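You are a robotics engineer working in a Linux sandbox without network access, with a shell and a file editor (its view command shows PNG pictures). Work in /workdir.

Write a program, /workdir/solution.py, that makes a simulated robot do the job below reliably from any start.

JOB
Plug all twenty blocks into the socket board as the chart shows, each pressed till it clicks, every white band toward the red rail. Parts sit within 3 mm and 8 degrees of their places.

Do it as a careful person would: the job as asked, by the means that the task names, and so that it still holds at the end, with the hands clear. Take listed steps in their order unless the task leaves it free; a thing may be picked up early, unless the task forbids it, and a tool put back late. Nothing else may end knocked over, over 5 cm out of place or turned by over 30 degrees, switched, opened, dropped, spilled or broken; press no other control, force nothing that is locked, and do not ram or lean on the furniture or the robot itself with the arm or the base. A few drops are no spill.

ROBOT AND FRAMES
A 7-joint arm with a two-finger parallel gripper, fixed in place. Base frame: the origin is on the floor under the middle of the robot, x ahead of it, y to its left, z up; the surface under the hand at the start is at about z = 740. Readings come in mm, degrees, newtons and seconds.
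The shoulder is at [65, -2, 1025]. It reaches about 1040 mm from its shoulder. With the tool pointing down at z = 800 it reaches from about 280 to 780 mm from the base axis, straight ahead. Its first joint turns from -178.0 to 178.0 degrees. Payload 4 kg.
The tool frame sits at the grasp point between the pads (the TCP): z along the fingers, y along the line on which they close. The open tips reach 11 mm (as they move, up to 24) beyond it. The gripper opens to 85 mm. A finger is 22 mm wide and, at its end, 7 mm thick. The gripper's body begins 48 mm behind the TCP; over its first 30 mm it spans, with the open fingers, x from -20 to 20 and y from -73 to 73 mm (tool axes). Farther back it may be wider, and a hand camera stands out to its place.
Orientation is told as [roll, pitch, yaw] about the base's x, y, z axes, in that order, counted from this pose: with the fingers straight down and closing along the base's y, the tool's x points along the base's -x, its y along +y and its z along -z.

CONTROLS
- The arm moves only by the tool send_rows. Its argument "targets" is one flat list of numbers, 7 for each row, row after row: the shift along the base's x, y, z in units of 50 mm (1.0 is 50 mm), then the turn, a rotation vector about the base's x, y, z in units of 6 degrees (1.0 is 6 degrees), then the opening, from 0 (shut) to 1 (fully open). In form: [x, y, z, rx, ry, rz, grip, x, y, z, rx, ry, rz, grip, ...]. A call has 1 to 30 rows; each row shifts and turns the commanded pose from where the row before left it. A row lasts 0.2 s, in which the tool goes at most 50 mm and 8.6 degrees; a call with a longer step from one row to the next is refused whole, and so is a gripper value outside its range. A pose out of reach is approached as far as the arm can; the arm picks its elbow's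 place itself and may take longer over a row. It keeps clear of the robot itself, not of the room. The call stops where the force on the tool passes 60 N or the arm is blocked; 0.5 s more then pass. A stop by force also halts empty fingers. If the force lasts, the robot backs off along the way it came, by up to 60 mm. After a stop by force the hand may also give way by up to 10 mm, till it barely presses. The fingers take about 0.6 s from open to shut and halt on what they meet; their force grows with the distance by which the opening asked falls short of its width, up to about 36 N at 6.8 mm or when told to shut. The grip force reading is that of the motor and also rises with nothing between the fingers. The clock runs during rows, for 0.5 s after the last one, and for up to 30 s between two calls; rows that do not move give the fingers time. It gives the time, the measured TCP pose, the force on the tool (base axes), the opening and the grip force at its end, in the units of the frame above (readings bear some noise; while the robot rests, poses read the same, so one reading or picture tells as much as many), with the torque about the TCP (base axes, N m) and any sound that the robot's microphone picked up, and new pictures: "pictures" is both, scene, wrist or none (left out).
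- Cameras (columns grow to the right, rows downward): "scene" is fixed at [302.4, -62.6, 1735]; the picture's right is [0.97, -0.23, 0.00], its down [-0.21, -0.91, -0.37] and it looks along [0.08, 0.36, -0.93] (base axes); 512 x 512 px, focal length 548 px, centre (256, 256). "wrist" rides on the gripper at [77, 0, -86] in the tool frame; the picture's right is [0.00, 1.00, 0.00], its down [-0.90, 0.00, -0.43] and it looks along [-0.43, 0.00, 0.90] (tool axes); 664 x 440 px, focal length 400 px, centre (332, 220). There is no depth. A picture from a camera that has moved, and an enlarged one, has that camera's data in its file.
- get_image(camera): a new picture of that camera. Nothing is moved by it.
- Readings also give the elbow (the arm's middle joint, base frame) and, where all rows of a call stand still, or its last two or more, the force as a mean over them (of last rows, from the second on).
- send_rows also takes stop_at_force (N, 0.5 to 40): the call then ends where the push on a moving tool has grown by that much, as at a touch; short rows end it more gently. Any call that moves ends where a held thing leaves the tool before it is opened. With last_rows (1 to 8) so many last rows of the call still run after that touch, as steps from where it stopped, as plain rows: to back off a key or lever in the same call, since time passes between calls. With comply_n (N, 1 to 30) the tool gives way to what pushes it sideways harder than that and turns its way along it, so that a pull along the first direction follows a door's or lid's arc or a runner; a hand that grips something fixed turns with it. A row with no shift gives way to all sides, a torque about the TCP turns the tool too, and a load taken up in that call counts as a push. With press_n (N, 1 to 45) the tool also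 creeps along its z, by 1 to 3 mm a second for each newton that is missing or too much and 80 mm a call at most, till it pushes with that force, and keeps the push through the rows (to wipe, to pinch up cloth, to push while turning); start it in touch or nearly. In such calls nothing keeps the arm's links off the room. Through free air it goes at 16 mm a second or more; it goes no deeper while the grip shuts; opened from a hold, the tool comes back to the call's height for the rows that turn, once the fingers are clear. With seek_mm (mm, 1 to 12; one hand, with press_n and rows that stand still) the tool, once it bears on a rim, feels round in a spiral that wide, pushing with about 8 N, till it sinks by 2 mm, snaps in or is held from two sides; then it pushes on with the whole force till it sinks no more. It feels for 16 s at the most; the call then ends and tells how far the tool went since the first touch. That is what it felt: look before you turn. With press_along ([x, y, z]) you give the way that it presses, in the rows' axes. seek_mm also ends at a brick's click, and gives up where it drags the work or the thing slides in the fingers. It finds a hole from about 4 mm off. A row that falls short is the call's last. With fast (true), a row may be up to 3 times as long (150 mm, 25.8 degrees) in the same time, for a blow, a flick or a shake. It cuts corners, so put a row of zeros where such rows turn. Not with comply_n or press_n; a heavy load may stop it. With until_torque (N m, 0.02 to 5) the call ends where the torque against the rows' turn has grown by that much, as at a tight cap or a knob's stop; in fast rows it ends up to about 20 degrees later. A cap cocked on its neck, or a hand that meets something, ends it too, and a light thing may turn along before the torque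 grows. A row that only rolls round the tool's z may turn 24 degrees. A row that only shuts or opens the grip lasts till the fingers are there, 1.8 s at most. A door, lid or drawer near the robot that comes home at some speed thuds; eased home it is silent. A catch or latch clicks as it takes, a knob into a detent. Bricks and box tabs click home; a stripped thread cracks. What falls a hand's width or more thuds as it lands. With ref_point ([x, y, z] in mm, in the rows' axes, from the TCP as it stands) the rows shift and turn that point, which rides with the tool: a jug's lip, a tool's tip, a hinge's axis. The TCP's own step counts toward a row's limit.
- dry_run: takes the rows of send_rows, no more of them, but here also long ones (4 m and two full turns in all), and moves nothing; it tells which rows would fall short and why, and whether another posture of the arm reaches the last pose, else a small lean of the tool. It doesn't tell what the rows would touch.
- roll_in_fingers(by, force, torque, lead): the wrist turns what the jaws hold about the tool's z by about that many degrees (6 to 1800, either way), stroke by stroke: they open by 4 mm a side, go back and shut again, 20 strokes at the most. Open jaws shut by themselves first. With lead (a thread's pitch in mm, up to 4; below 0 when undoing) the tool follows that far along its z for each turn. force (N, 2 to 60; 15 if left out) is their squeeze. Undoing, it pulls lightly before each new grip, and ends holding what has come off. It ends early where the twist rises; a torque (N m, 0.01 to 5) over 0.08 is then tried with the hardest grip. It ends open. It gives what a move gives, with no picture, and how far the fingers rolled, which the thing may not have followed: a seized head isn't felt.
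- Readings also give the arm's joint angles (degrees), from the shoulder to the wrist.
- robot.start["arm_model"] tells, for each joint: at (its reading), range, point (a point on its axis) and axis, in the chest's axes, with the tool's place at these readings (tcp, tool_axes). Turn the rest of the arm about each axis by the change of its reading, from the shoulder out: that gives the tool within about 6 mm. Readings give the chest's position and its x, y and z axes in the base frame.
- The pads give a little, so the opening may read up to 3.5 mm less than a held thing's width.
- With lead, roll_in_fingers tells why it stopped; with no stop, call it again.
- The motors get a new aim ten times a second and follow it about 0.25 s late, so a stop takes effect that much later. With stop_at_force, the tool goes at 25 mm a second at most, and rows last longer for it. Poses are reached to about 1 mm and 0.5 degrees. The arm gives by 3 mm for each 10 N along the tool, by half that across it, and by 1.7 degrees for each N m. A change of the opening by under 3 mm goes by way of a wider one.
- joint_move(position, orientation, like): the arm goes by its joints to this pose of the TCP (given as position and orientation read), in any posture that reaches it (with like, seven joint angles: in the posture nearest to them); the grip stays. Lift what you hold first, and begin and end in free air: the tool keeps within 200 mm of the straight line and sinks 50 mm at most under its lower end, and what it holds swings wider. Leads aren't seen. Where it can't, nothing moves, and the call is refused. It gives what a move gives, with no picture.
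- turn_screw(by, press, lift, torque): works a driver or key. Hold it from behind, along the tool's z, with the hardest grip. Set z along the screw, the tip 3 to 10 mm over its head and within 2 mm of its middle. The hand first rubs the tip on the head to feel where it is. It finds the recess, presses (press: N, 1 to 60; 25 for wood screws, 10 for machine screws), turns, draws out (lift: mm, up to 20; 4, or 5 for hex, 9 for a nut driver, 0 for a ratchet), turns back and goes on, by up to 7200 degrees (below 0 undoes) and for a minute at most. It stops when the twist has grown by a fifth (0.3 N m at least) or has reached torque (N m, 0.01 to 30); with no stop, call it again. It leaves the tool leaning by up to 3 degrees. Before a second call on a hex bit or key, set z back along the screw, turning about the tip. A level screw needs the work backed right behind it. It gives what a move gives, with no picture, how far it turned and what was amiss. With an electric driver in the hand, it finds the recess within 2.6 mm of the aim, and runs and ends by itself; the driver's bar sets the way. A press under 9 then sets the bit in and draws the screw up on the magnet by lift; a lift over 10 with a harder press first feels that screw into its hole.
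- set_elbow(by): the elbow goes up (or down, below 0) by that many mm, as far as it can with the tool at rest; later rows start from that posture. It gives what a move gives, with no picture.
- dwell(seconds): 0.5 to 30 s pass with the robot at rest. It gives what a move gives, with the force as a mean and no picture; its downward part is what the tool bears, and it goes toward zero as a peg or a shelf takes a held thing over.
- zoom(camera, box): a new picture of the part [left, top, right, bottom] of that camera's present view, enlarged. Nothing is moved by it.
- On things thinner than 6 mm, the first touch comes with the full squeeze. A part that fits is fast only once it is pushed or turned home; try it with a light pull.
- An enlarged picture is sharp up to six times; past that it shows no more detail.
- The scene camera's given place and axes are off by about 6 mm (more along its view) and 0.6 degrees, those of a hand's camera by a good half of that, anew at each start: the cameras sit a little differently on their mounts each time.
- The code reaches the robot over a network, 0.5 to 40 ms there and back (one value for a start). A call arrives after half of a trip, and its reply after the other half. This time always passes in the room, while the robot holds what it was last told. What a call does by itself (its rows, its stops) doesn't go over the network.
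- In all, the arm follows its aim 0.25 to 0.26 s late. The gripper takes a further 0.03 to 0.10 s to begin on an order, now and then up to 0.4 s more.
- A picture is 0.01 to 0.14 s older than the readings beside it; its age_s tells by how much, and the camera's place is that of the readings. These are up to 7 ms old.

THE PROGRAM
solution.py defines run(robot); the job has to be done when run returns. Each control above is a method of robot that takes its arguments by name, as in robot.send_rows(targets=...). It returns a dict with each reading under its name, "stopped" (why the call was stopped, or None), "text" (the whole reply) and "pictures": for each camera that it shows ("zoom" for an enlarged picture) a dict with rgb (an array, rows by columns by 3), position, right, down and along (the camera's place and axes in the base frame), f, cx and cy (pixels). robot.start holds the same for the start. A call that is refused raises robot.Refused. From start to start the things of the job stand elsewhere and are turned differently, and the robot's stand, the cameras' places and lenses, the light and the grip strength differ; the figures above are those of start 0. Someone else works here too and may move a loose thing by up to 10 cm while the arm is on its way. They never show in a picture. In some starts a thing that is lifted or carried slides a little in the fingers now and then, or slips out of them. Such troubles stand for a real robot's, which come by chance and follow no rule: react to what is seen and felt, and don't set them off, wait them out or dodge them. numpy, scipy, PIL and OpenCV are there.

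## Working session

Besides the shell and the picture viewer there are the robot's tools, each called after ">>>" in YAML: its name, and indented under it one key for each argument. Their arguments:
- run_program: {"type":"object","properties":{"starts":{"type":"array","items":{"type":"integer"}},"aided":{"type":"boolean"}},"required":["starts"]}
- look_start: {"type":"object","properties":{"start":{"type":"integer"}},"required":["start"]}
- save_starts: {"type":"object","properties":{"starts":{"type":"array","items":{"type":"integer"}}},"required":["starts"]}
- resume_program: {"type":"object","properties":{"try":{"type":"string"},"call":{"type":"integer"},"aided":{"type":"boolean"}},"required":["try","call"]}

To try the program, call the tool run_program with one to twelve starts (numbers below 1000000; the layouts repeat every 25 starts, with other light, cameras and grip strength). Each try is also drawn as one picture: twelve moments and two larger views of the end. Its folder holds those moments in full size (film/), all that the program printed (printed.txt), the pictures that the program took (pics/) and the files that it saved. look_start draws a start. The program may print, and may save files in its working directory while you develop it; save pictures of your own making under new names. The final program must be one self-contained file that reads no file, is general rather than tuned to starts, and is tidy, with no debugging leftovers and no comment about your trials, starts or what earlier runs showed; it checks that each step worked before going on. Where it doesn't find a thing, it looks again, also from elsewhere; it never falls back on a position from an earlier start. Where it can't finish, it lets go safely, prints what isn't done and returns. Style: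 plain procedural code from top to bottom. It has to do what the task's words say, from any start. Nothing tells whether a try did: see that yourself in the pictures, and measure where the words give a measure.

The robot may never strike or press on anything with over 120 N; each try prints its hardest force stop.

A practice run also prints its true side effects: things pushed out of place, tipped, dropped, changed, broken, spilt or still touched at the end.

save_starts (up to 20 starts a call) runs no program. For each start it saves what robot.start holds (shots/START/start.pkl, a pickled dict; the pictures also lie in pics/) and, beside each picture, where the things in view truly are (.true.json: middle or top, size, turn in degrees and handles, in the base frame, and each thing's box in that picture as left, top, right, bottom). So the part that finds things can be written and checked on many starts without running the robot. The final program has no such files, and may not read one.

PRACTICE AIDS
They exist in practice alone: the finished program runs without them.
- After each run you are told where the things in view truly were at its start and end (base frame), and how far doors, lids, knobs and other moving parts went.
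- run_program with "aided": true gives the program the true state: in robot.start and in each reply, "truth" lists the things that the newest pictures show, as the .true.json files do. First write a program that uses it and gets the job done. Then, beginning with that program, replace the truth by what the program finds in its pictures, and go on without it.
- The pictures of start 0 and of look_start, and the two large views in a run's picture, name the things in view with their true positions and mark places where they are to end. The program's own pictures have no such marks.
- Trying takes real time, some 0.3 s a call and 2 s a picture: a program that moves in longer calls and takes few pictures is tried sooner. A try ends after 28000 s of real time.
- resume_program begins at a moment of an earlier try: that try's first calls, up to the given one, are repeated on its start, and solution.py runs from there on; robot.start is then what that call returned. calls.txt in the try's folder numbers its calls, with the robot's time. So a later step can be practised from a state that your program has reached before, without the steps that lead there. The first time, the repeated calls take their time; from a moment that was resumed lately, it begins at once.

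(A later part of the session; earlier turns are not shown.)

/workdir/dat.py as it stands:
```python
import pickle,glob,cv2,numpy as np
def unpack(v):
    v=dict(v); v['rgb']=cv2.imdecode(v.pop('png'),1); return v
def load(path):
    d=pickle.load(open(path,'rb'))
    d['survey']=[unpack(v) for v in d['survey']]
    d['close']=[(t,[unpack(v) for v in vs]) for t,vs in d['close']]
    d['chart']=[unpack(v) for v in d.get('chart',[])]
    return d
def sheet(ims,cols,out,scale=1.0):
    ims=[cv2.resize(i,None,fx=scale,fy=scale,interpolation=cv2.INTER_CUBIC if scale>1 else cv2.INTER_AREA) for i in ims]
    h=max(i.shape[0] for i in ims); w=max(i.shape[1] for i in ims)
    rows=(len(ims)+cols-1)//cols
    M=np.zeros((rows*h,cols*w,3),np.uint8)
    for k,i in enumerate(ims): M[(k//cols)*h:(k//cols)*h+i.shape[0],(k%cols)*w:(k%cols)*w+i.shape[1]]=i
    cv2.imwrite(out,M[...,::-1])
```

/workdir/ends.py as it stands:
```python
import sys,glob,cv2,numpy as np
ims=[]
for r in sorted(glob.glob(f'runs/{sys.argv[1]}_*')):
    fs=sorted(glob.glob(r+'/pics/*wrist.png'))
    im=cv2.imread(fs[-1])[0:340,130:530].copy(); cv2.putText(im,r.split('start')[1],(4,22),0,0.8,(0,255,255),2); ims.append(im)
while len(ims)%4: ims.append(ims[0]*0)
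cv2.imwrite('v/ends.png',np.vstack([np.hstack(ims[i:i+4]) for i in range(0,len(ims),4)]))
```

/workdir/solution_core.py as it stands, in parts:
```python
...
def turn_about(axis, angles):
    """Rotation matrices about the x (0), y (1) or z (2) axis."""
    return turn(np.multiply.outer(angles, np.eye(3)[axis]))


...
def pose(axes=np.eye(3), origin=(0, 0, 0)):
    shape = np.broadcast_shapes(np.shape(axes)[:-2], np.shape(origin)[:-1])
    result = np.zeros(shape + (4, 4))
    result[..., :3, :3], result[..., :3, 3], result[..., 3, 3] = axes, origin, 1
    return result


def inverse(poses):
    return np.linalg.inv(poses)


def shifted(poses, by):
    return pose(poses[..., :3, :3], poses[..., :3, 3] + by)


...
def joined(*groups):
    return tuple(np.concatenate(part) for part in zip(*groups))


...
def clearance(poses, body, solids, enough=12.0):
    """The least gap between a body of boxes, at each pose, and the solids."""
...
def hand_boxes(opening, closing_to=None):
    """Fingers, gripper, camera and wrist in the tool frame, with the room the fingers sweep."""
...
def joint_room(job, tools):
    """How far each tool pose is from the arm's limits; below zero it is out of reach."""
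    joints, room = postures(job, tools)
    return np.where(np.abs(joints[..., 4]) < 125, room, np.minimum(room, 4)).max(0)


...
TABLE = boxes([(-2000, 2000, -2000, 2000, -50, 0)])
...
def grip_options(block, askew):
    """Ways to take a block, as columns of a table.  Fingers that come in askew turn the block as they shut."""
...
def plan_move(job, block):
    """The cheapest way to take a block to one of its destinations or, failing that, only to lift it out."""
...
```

```bash
cd /workdir && python - <<'EOF'
import cv2,numpy as np
r='runs/024_start229/pics/'
a=[cv2.imread(r+f'{n:03d}_wrist.png') for n in (693,700)]
cv2.imwrite('v/h.png',np.hstack(a))
EOF
cat > s7.py <<'EOF'
from solution_core import *
from dat import *
import time
r='runs/022_start204'
job=pickle.load(open(f'{r}/job.pkl','rb')); job.update(pickle.load(open(f'{r}/statez.pkl','rb')))
job['plugged']=[b for b in job['plugged'] if b['cell']!=10]; job['tried']=[]; job['parked']=[]
print(job['arm'], inverse(job['bench'])[:2,3])
for k,(F,H) in job['tall'].items():
    for f,h in zip(F,H): print(k,f[:3,3].round(),h.round(),np.degrees(np.arctan2(f[1,0],f[0,0])).round(1))
S=[pickle.load(open(f,'rb')) for f in sorted(glob.glob(r+'/state01.pkl'))][0]
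b=[b for b in S['loose'] if b['kind']=='resistor' and b['pose'][1,3]>200][0]
for P in (b['pose'], pose(turn_about(2,-105)@turn_about(1,90),(295,294,9)), pose(turn_about(2,-105)@turn_about(1,-90),(295,294,9))):
    b={'kind':'resistor','pose':P}; job['loose']=[b]; print(P[:3,3].round(),P[:3,2].round(1))
    for askew in (0,1):
        T=grip_options(b,askew); room=np.minimum(joint_room(job,T['tool']),joint_room(job,shifted(T['tool'],60*T['way'])))
        tall=joined(*job['tall'].values(),TABLE)
        gap=np.array([0.]*len(room))
        for s in np.unique(T['span']): m=T['span']==s; gap[m]=clearance(T['tool'][m],hand_boxes(s+5),tall)
        print(askew,len(room),'reach',(room>2).sum(),'clear',(gap>.5).sum(),'both',((room>2)&(gap>.5)).sum(),'best room among clear',np.sort(room[gap>.5])[-3:].round(1),'best gap among reach',np.sort(gap[room>2])[-3:].round(1))
    p=plan_move(job,b); print({k:np.round(p[k],1) for k in ('pick','cost','width','span') if k in p})
EOF
python s7.py
```

```text
{'shoulder': array([  59.9,    0. , 1024.9]), 'upper': np.float64(420.80764000000005), 'fore': np.float64(314.34810999999996), 'hand': np.float64(309.5), 'range': array([[-175.,  175.],
       [-126.,  126.],
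       [-175.,  175.],
       [   2.,  145.],
       [-175.,  175.],
       [-117.,  117.],
       [-175.,  175.]])} [-144.40433798 -565.15959512]
chart [ 26. 283. 129.] [212. 157.   6.] -6.2
chart [ 29. 312.   4.] [212. 105.   4.] -6.2
chart [ 31. 332.  50.] [150.  70.  50.] -6.2
solar kit [364. 135. 106.] [61. 46.  4.] 1.8
solar kit [364. 130.  42.] [52. 47. 42.] 1.8
solar kit [590. 146.  45.] [174.  56.  45.] 1.8
solar kit [568. 334.  15.] [190. 108.  15.] 1.8
solar kit [571. 322. 129.] [188. 160.  22.] 1.8
[288. 233.  23.] [-0. -0.  1.]
0 3588 reach 590 clear 111 both 0 best room among clear [-10. -10. -10.] best gap among reach [-20.9 -20.3 -20.3]
1 27294 reach 4589 clear 352 both 1 best room among clear [-10.   -2.7  13.3] best gap among reach [-0.5 -0.2  1.7]
{'pick': np.float64(11.0), 'cost': np.float64(21.2), 'width': np.float64(18.0), 'span': np.float64(36.0)}
[295. 294.   9.] [-0.3 -1.   0. ]
0 1770 reach 360 clear 533 both 0 best room among clear [-10. -10. -10.] best gap among reach [-4.9 -4.  -3.1]
1 10034 reach 2223 clear 690 both 0 best room among clear [-10. -10. -10.] best gap among reach [-5.3 -4.5 -3.5]
{'pick': np.float64(inf), 'cost': np.float64(inf)}
[295. 294.   9.] [0.3 1.  0. ]
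0 1770 reach 360 clear 533 both 0 best room among clear [-10. -10. -10.] best gap among reach [-4.9 -4.  -3.1]
1 9987 reach 2152 clear 738 both 0 best room among clear [-10. -10. -10.] best gap among reach [-4.8 -4.5 -3.4]
{'pick': np.float64(inf), 'cost': np.float64(inf)}
```

View /workdir/v/h.png

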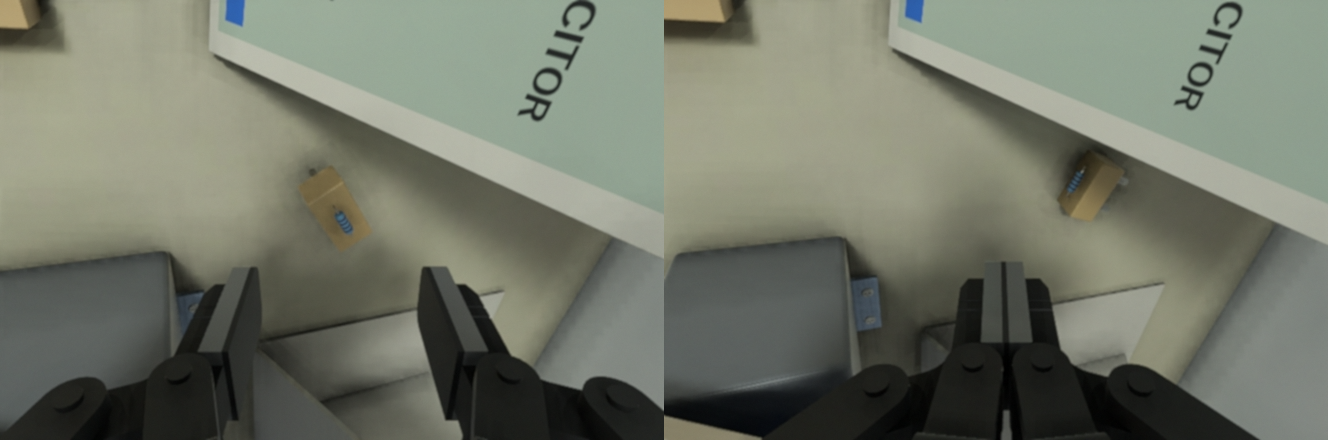

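```bash
cd /workdir && md5sum solution.py && wc -l solution.py && python ends.py 024 && ls v/ends.png v/odd.png && ls -d */ | head -50
```

```text
f5f03b1dacc394076501f9034075eff8  solution.py
1890 solution.py
v/ends.png
v/odd.png
__pycache__/
pics/
runs/
shots/
src/
src_018/
src_021/
start0/
v/
```

View /workdir/v/ends.png

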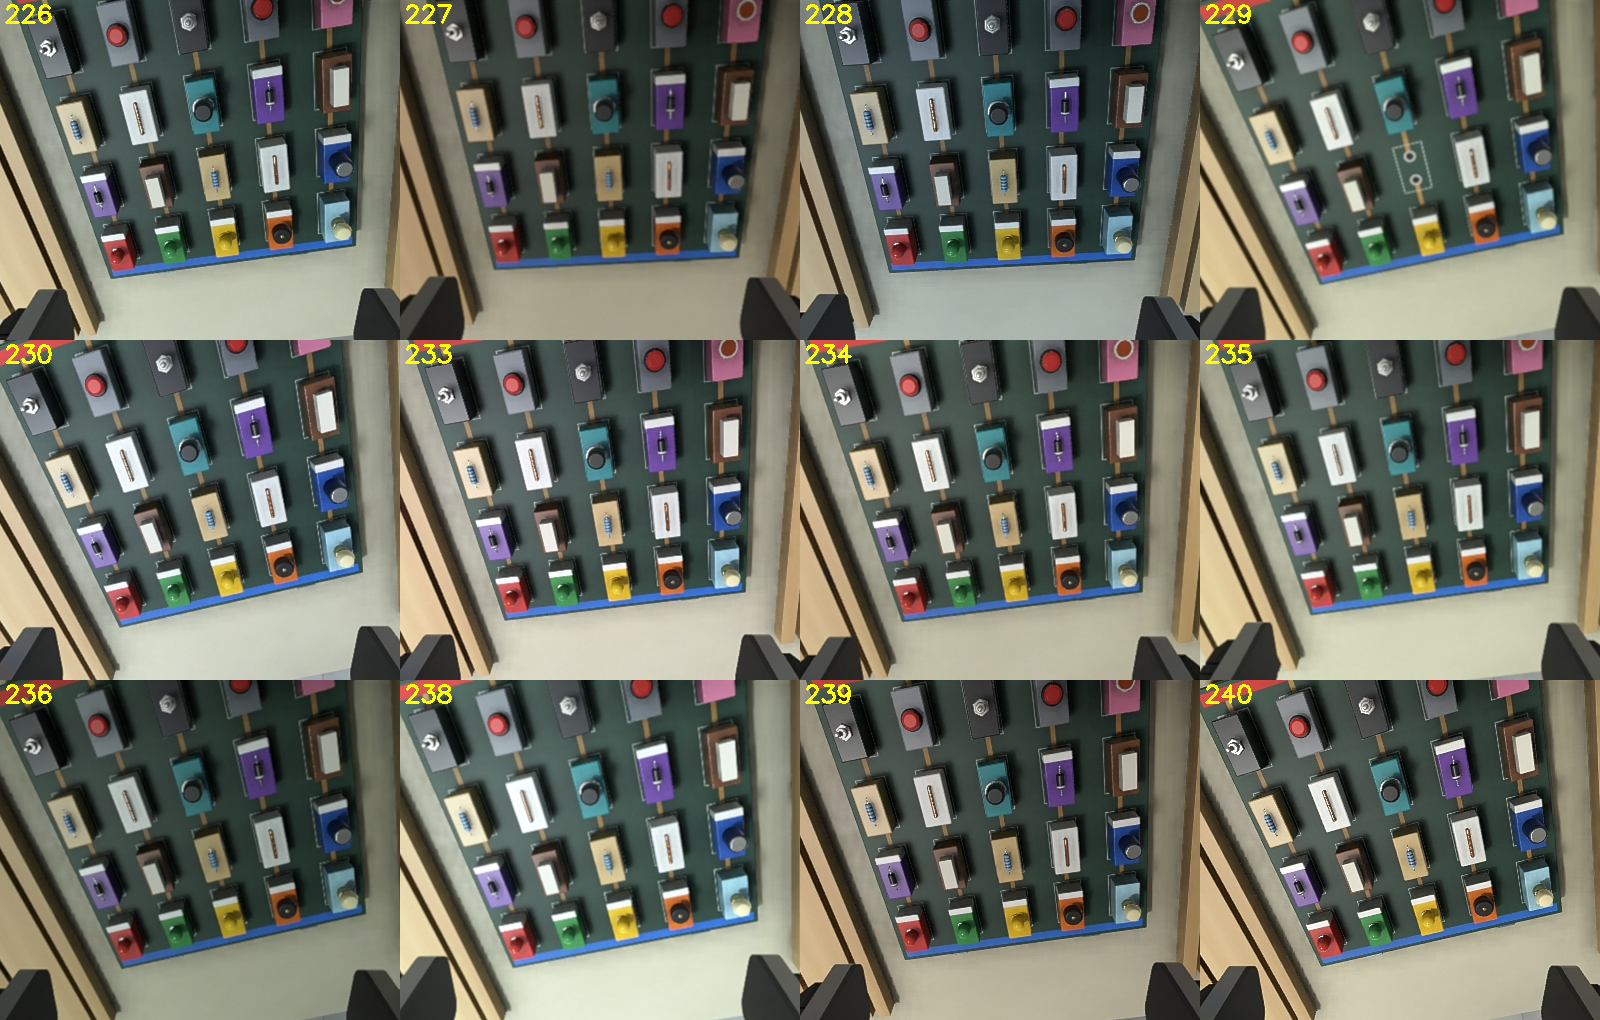

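View /workdir/v/odd.png

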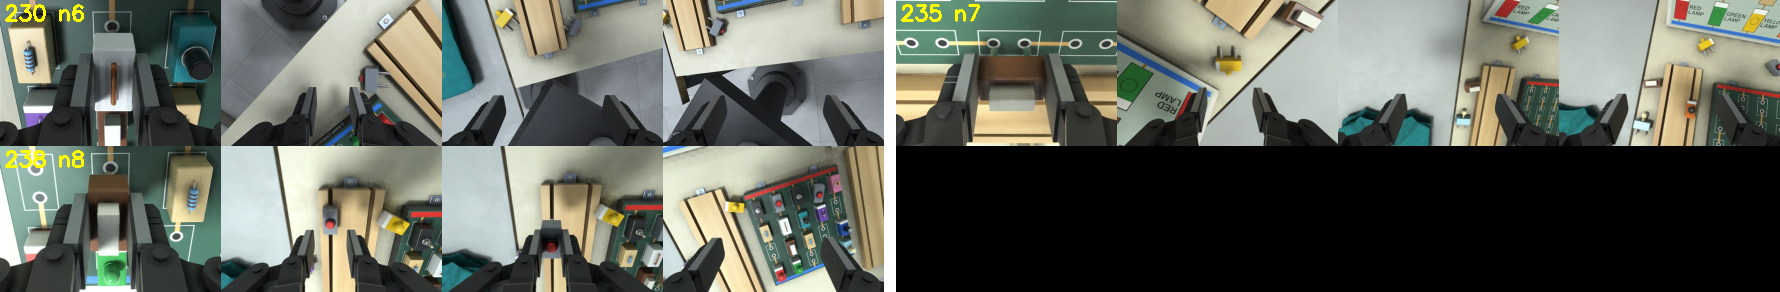

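```bash
cd /workdir && cat s5.py && ls runs/ && ls runs/*024* | head -30 && python s5.py 024
```

```text
import glob,json,re,cv2,numpy as np,sys
ims=[]
for r in sorted(glob.glob(f'runs/{sys.argv[1]}_*')):
    fs=sorted(glob.glob(r+'/pics/*.png'),key=lambda f:int(f.split('/')[-1].split('_')[0]))
    fs=[f for f in fs if 'scene' not in f]
    s=''.join('z' if 'zoom' in f else 'w' for f in fs)
    odd=[(m.start(),len(m.group())) for m in re.finditer('w+',s)][1:-1]
    odd=[(a,n) for a,n in odd if n!=2]
    print(r[-3:],'zooms',s.count('z'),'groups',len(re.findall('z+',s)),'odd runs',[n for a,n in odd])
    for a,n in odd:
        row=[cv2.resize(cv2.imread(f),(221,146),interpolation=cv2.INTER_AREA) for f in fs[a-1:a+3]]
        cv2.putText(row[0],f'{r[-3:]} n{n}',(4,20),0,0.7,(0,255,255),2); ims.append(np.hstack(row))
if len(ims)%2: ims.append(ims[0]*0)
cv2.imwrite('v/odd.png',np.vstack([np.hstack([ims[i],ims[i][:,:12]*0+255,ims[i+1]]) for i in range(0,len(ims),2)]))
002_start1
004_start0
005_start0
005_start25
005_start50
005_start75
006_start0
007_start0
008_start0
009_start0
010_start0
010_start22
011_start100
011_start101
011_start102
011_start103
011_start104
011_start105
011_start106
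011_start107
011_start108
011_start109
011_start110
011_start111
012_start0
013_start0
014_start112
014_start113
014_start114
014_start115
014_start116
014_start117
014_start118
014_start119
014_start120
014_start121
014_start122
014_start123
015_start120
016_start120
017_start121
018_start126
018_start127
018_start128
018_start129
018_start130
018_start131
018_start132
018_start137
018_start138
018_start145
018_start146
018_start147
019_start133
019_start134
019_start135
019_start136
019_start139
019_start140
019_start141
019_start142
019_start149
019_start156
019_start171
019_start172
020_start150
020_start151
020_start152
020_start153
020_start154
020_start155
020_start157
020_start162
020_start163
020_start168
020_start169
020_start173
021_start175
021_start181
021_start183
021_start184
021_start186
021_start189
021_start193
021_start194
021_start196
021_start219
022_start201
022_start202
022_start203
022_start204
022_start205
022_start207
022_start210
022_start212
022_start213
022_start215
022_start216
022_start244
023_start217
023_start220
023_start222
023_start223
023_start224
023_start225
023_start231
023_start232
023_start237
023_start243
023_start246
023_start269
024_start226
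024_start227
024_start228
024_start229
024_start230
024_start233
024_start234
024_start235
024_start236
024_start238
024_start239
024_start240
runs/024_start226:
calls.txt
film
film.png
pics
printed.txt
solution.py

runs/024_start227:
calls.txt
film
film.png
pics
printed.txt
solution.py

runs/024_start228:
calls.txt
film
film.png
pics
printed.txt
solution.py

runs/024_start229:
calls.txt
film
film.png
pics
printed.txt
226 zooms 22 groups 20 odd runs []
227 zooms 27 groups 24 odd runs []
228 zooms 21 groups 20 odd runs []
229 zooms 29 groups 24 odd runs []
230 zooms 24 groups 24 odd runs [6]
233 zooms 23 groups 23 odd runs []
234 zooms 26 groups 23 odd runs []
235 zooms 26 groups 22 odd runs [7]
236 zooms 24 groups 23 odd runs []
238 zooms 30 groups 25 odd runs [8]
239 zooms 24 groups 24 odd runs []
240 zooms 22 groups 22 odd runs []
```

```bash
cd /workdir && cat > s8.py <<'E'
import glob,re,cv2,numpy as np
rows=[]
for st in (230,235,238):
    r=f'runs/024_start{st}'
    fs=sorted(glob.glob(r+'/pics/*.png'),key=lambda f:int(f.split('/')[-1].split('_')[0]))
    fs=[f for f in fs if 'scene' not in f]
    s=''.join('z' if 'zoom' in f else 'w' for f in fs)
    odd=[(m.start(),len(m.group())) for m in re.finditer('w+',s)][1:-1]
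    for a,n in odd:
        if n==2: continue
        sel=fs[a-1:a+n+1]
        print(st,[f.split('/')[-1] for f in sel])
        ims=[]
        for f in sel:
            im=cv2.resize(cv2.imread(f),(332,220),interpolation=cv2.INTER_AREA)
            cv2.putText(im,f'{st} '+f.split('/')[-1][:-4],(4,18),0,0.6,(0,255,255),2); ims.append(im)
        while len(ims)<10: ims.append(ims[0]*0)
        rows+= [np.hstack(ims[:5]),np.hstack(ims[5:10])]
cv2.imwrite('v/odd2.png',np.vstack(rows))
E
python s8.py; head -5 runs/024_start238/calls.txt; grep -n -i "stop" runs/024_start23[058]/calls.txt | head
```

```text
230 ['510_zoom.png', '520_wrist.png', '524_wrist.png', '526_wrist.png', '528_wrist.png', '531_wrist.png', '535_wrist.png', '542_zoom.png']
235 ['167_zoom.png', '179_wrist.png', '191_wrist.png', '193_wrist.png', '195_wrist.png', '197_wrist.png', '200_wrist.png', '208_wrist.png', '211_zoom.png']
238 ['451_zoom.png', '461_wrist.png', '469_wrist.png', '476_wrist.png', '478_wrist.png', '480_wrist.png', '482_wrist.png', '486_wrist.png', '497_wrist.png', '503_zoom.png']
1 0.1 s get_image
2 0.1 s get_image
3 3.4 s set_elbow
4 12.2 s joint_move
5 12.9 s send_rows
```

View /workdir/v/odd2.png

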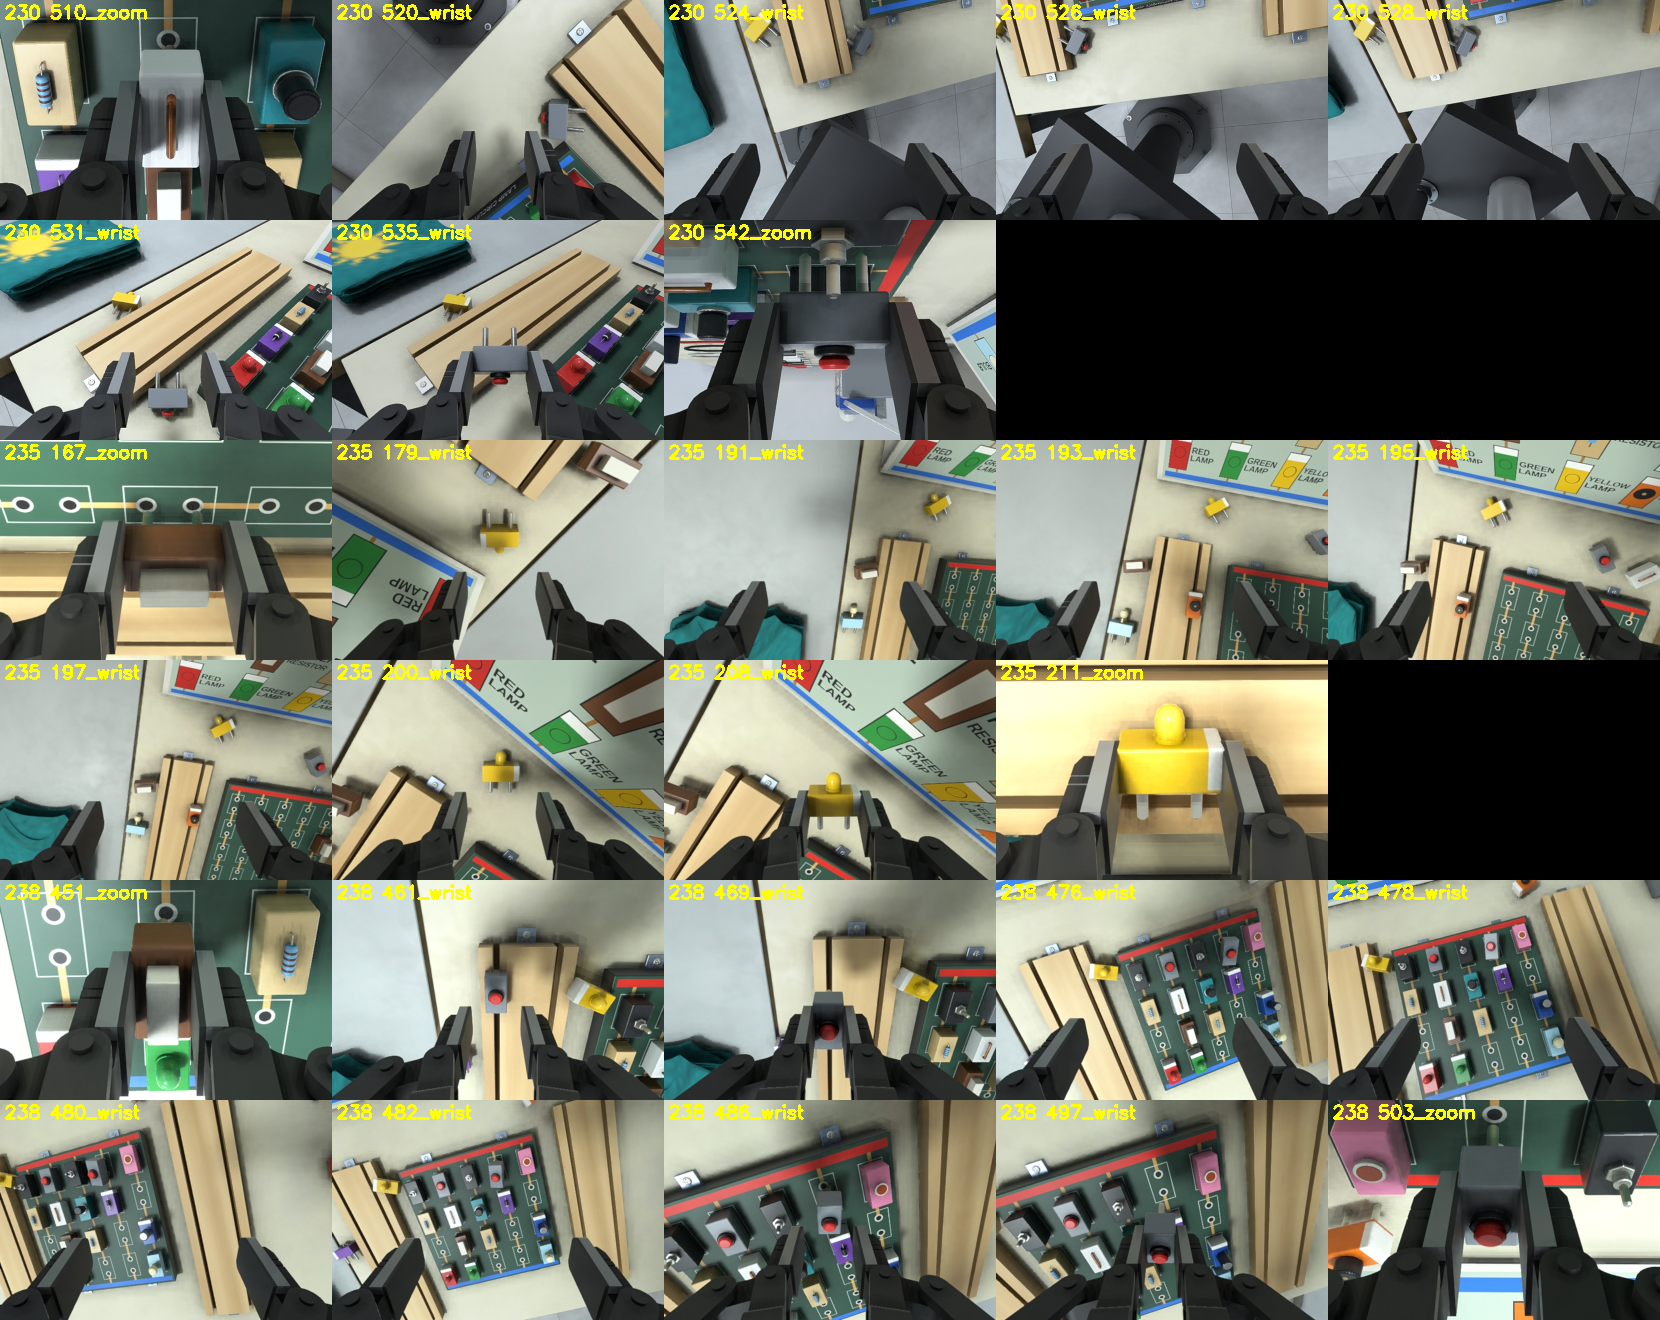

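```bash
cd /workdir && sed -n 178,192p runs/024_start235/calls.txt; echo; sed -n 468,477p runs/024_start238/calls.txt; echo; for r in runs/023_* runs/024_*; do printf "%s %s %s\n" $r $(md5sum < $r/solution.py | cut -c1-8) "$(cat $r/printed.txt | tr '\n' ' ')"; done; python -m py_compile solution.py && echo compiled; grep -n -E "open\(|imread|imwrite|pickle|truth|np\.load|np\.save" solution.py; grep -n "^import\|^from\|print(" solution.py
```

```text
178 379.1 s send_rows
179 381.6 s send_rows
180 381.6 s zoom
181 382.6 s send_rows
182 383.3 s send_rows
183 385.0 s send_rows
184 385.9 s send_rows
185 387.2 s send_rows
186 389.9 s send_rows
187 391.9 s set_elbow
188 392.9 s send_rows
189 405.0 s joint_move
190 405.9 s send_rows
191 406.6 s send_rows
192 408.4 s send_rows

468 920.9 s send_rows
469 921.6 s send_rows
470 923.6 s send_rows
471 924.3 s send_rows
472 925.0 s send_rows
473 925.7 s send_rows
474 926.8 s send_rows
475 929.0 s send_rows
476 934.0 s joint_move
477 936.4 s send_rows

runs/023_start217 f5f03b1d 
runs/023_start220 f5f03b1d 
runs/023_start222 f5f03b1d 
runs/023_start223 f5f03b1d 
runs/023_start224 f5f03b1d 
runs/023_start225 f5f03b1d 
runs/023_start231 f5f03b1d 
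runs/023_start232 f5f03b1d 
runs/023_start237 f5f03b1d 
runs/023_start243 f5f03b1d 
runs/023_start246 f5f03b1d 
runs/023_start269 f5f03b1d 
runs/024_start226 f5f03b1d 
runs/024_start227 f5f03b1d 
runs/024_start228 f5f03b1d 
runs/024_start229 f5f03b1d Not done: these blocks are not plugged in: resistor 
runs/024_start230 f5f03b1d 
runs/024_start233 f5f03b1d 
runs/024_start234 f5f03b1d 
runs/024_start235 f5f03b1d 
runs/024_start236 f5f03b1d 
runs/024_start238 f5f03b1d 
runs/024_start239 f5f03b1d 
runs/024_start240 f5f03b1d 
compiled
8:import functools
9:import itertools
11:import cv2
12:import numpy as np
13:from scipy.ndimage import gaussian_filter, maximum_filter
14:from scipy.optimize import least_squares, linear_sum_assignment
15:from scipy.spatial.transform import Rotation
1873:        print(f"Not done: {unfound} was not found, so no block is plugged in.")
1890:        print("Not done: these blocks are not plugged in: " + ", ".join(left))
```

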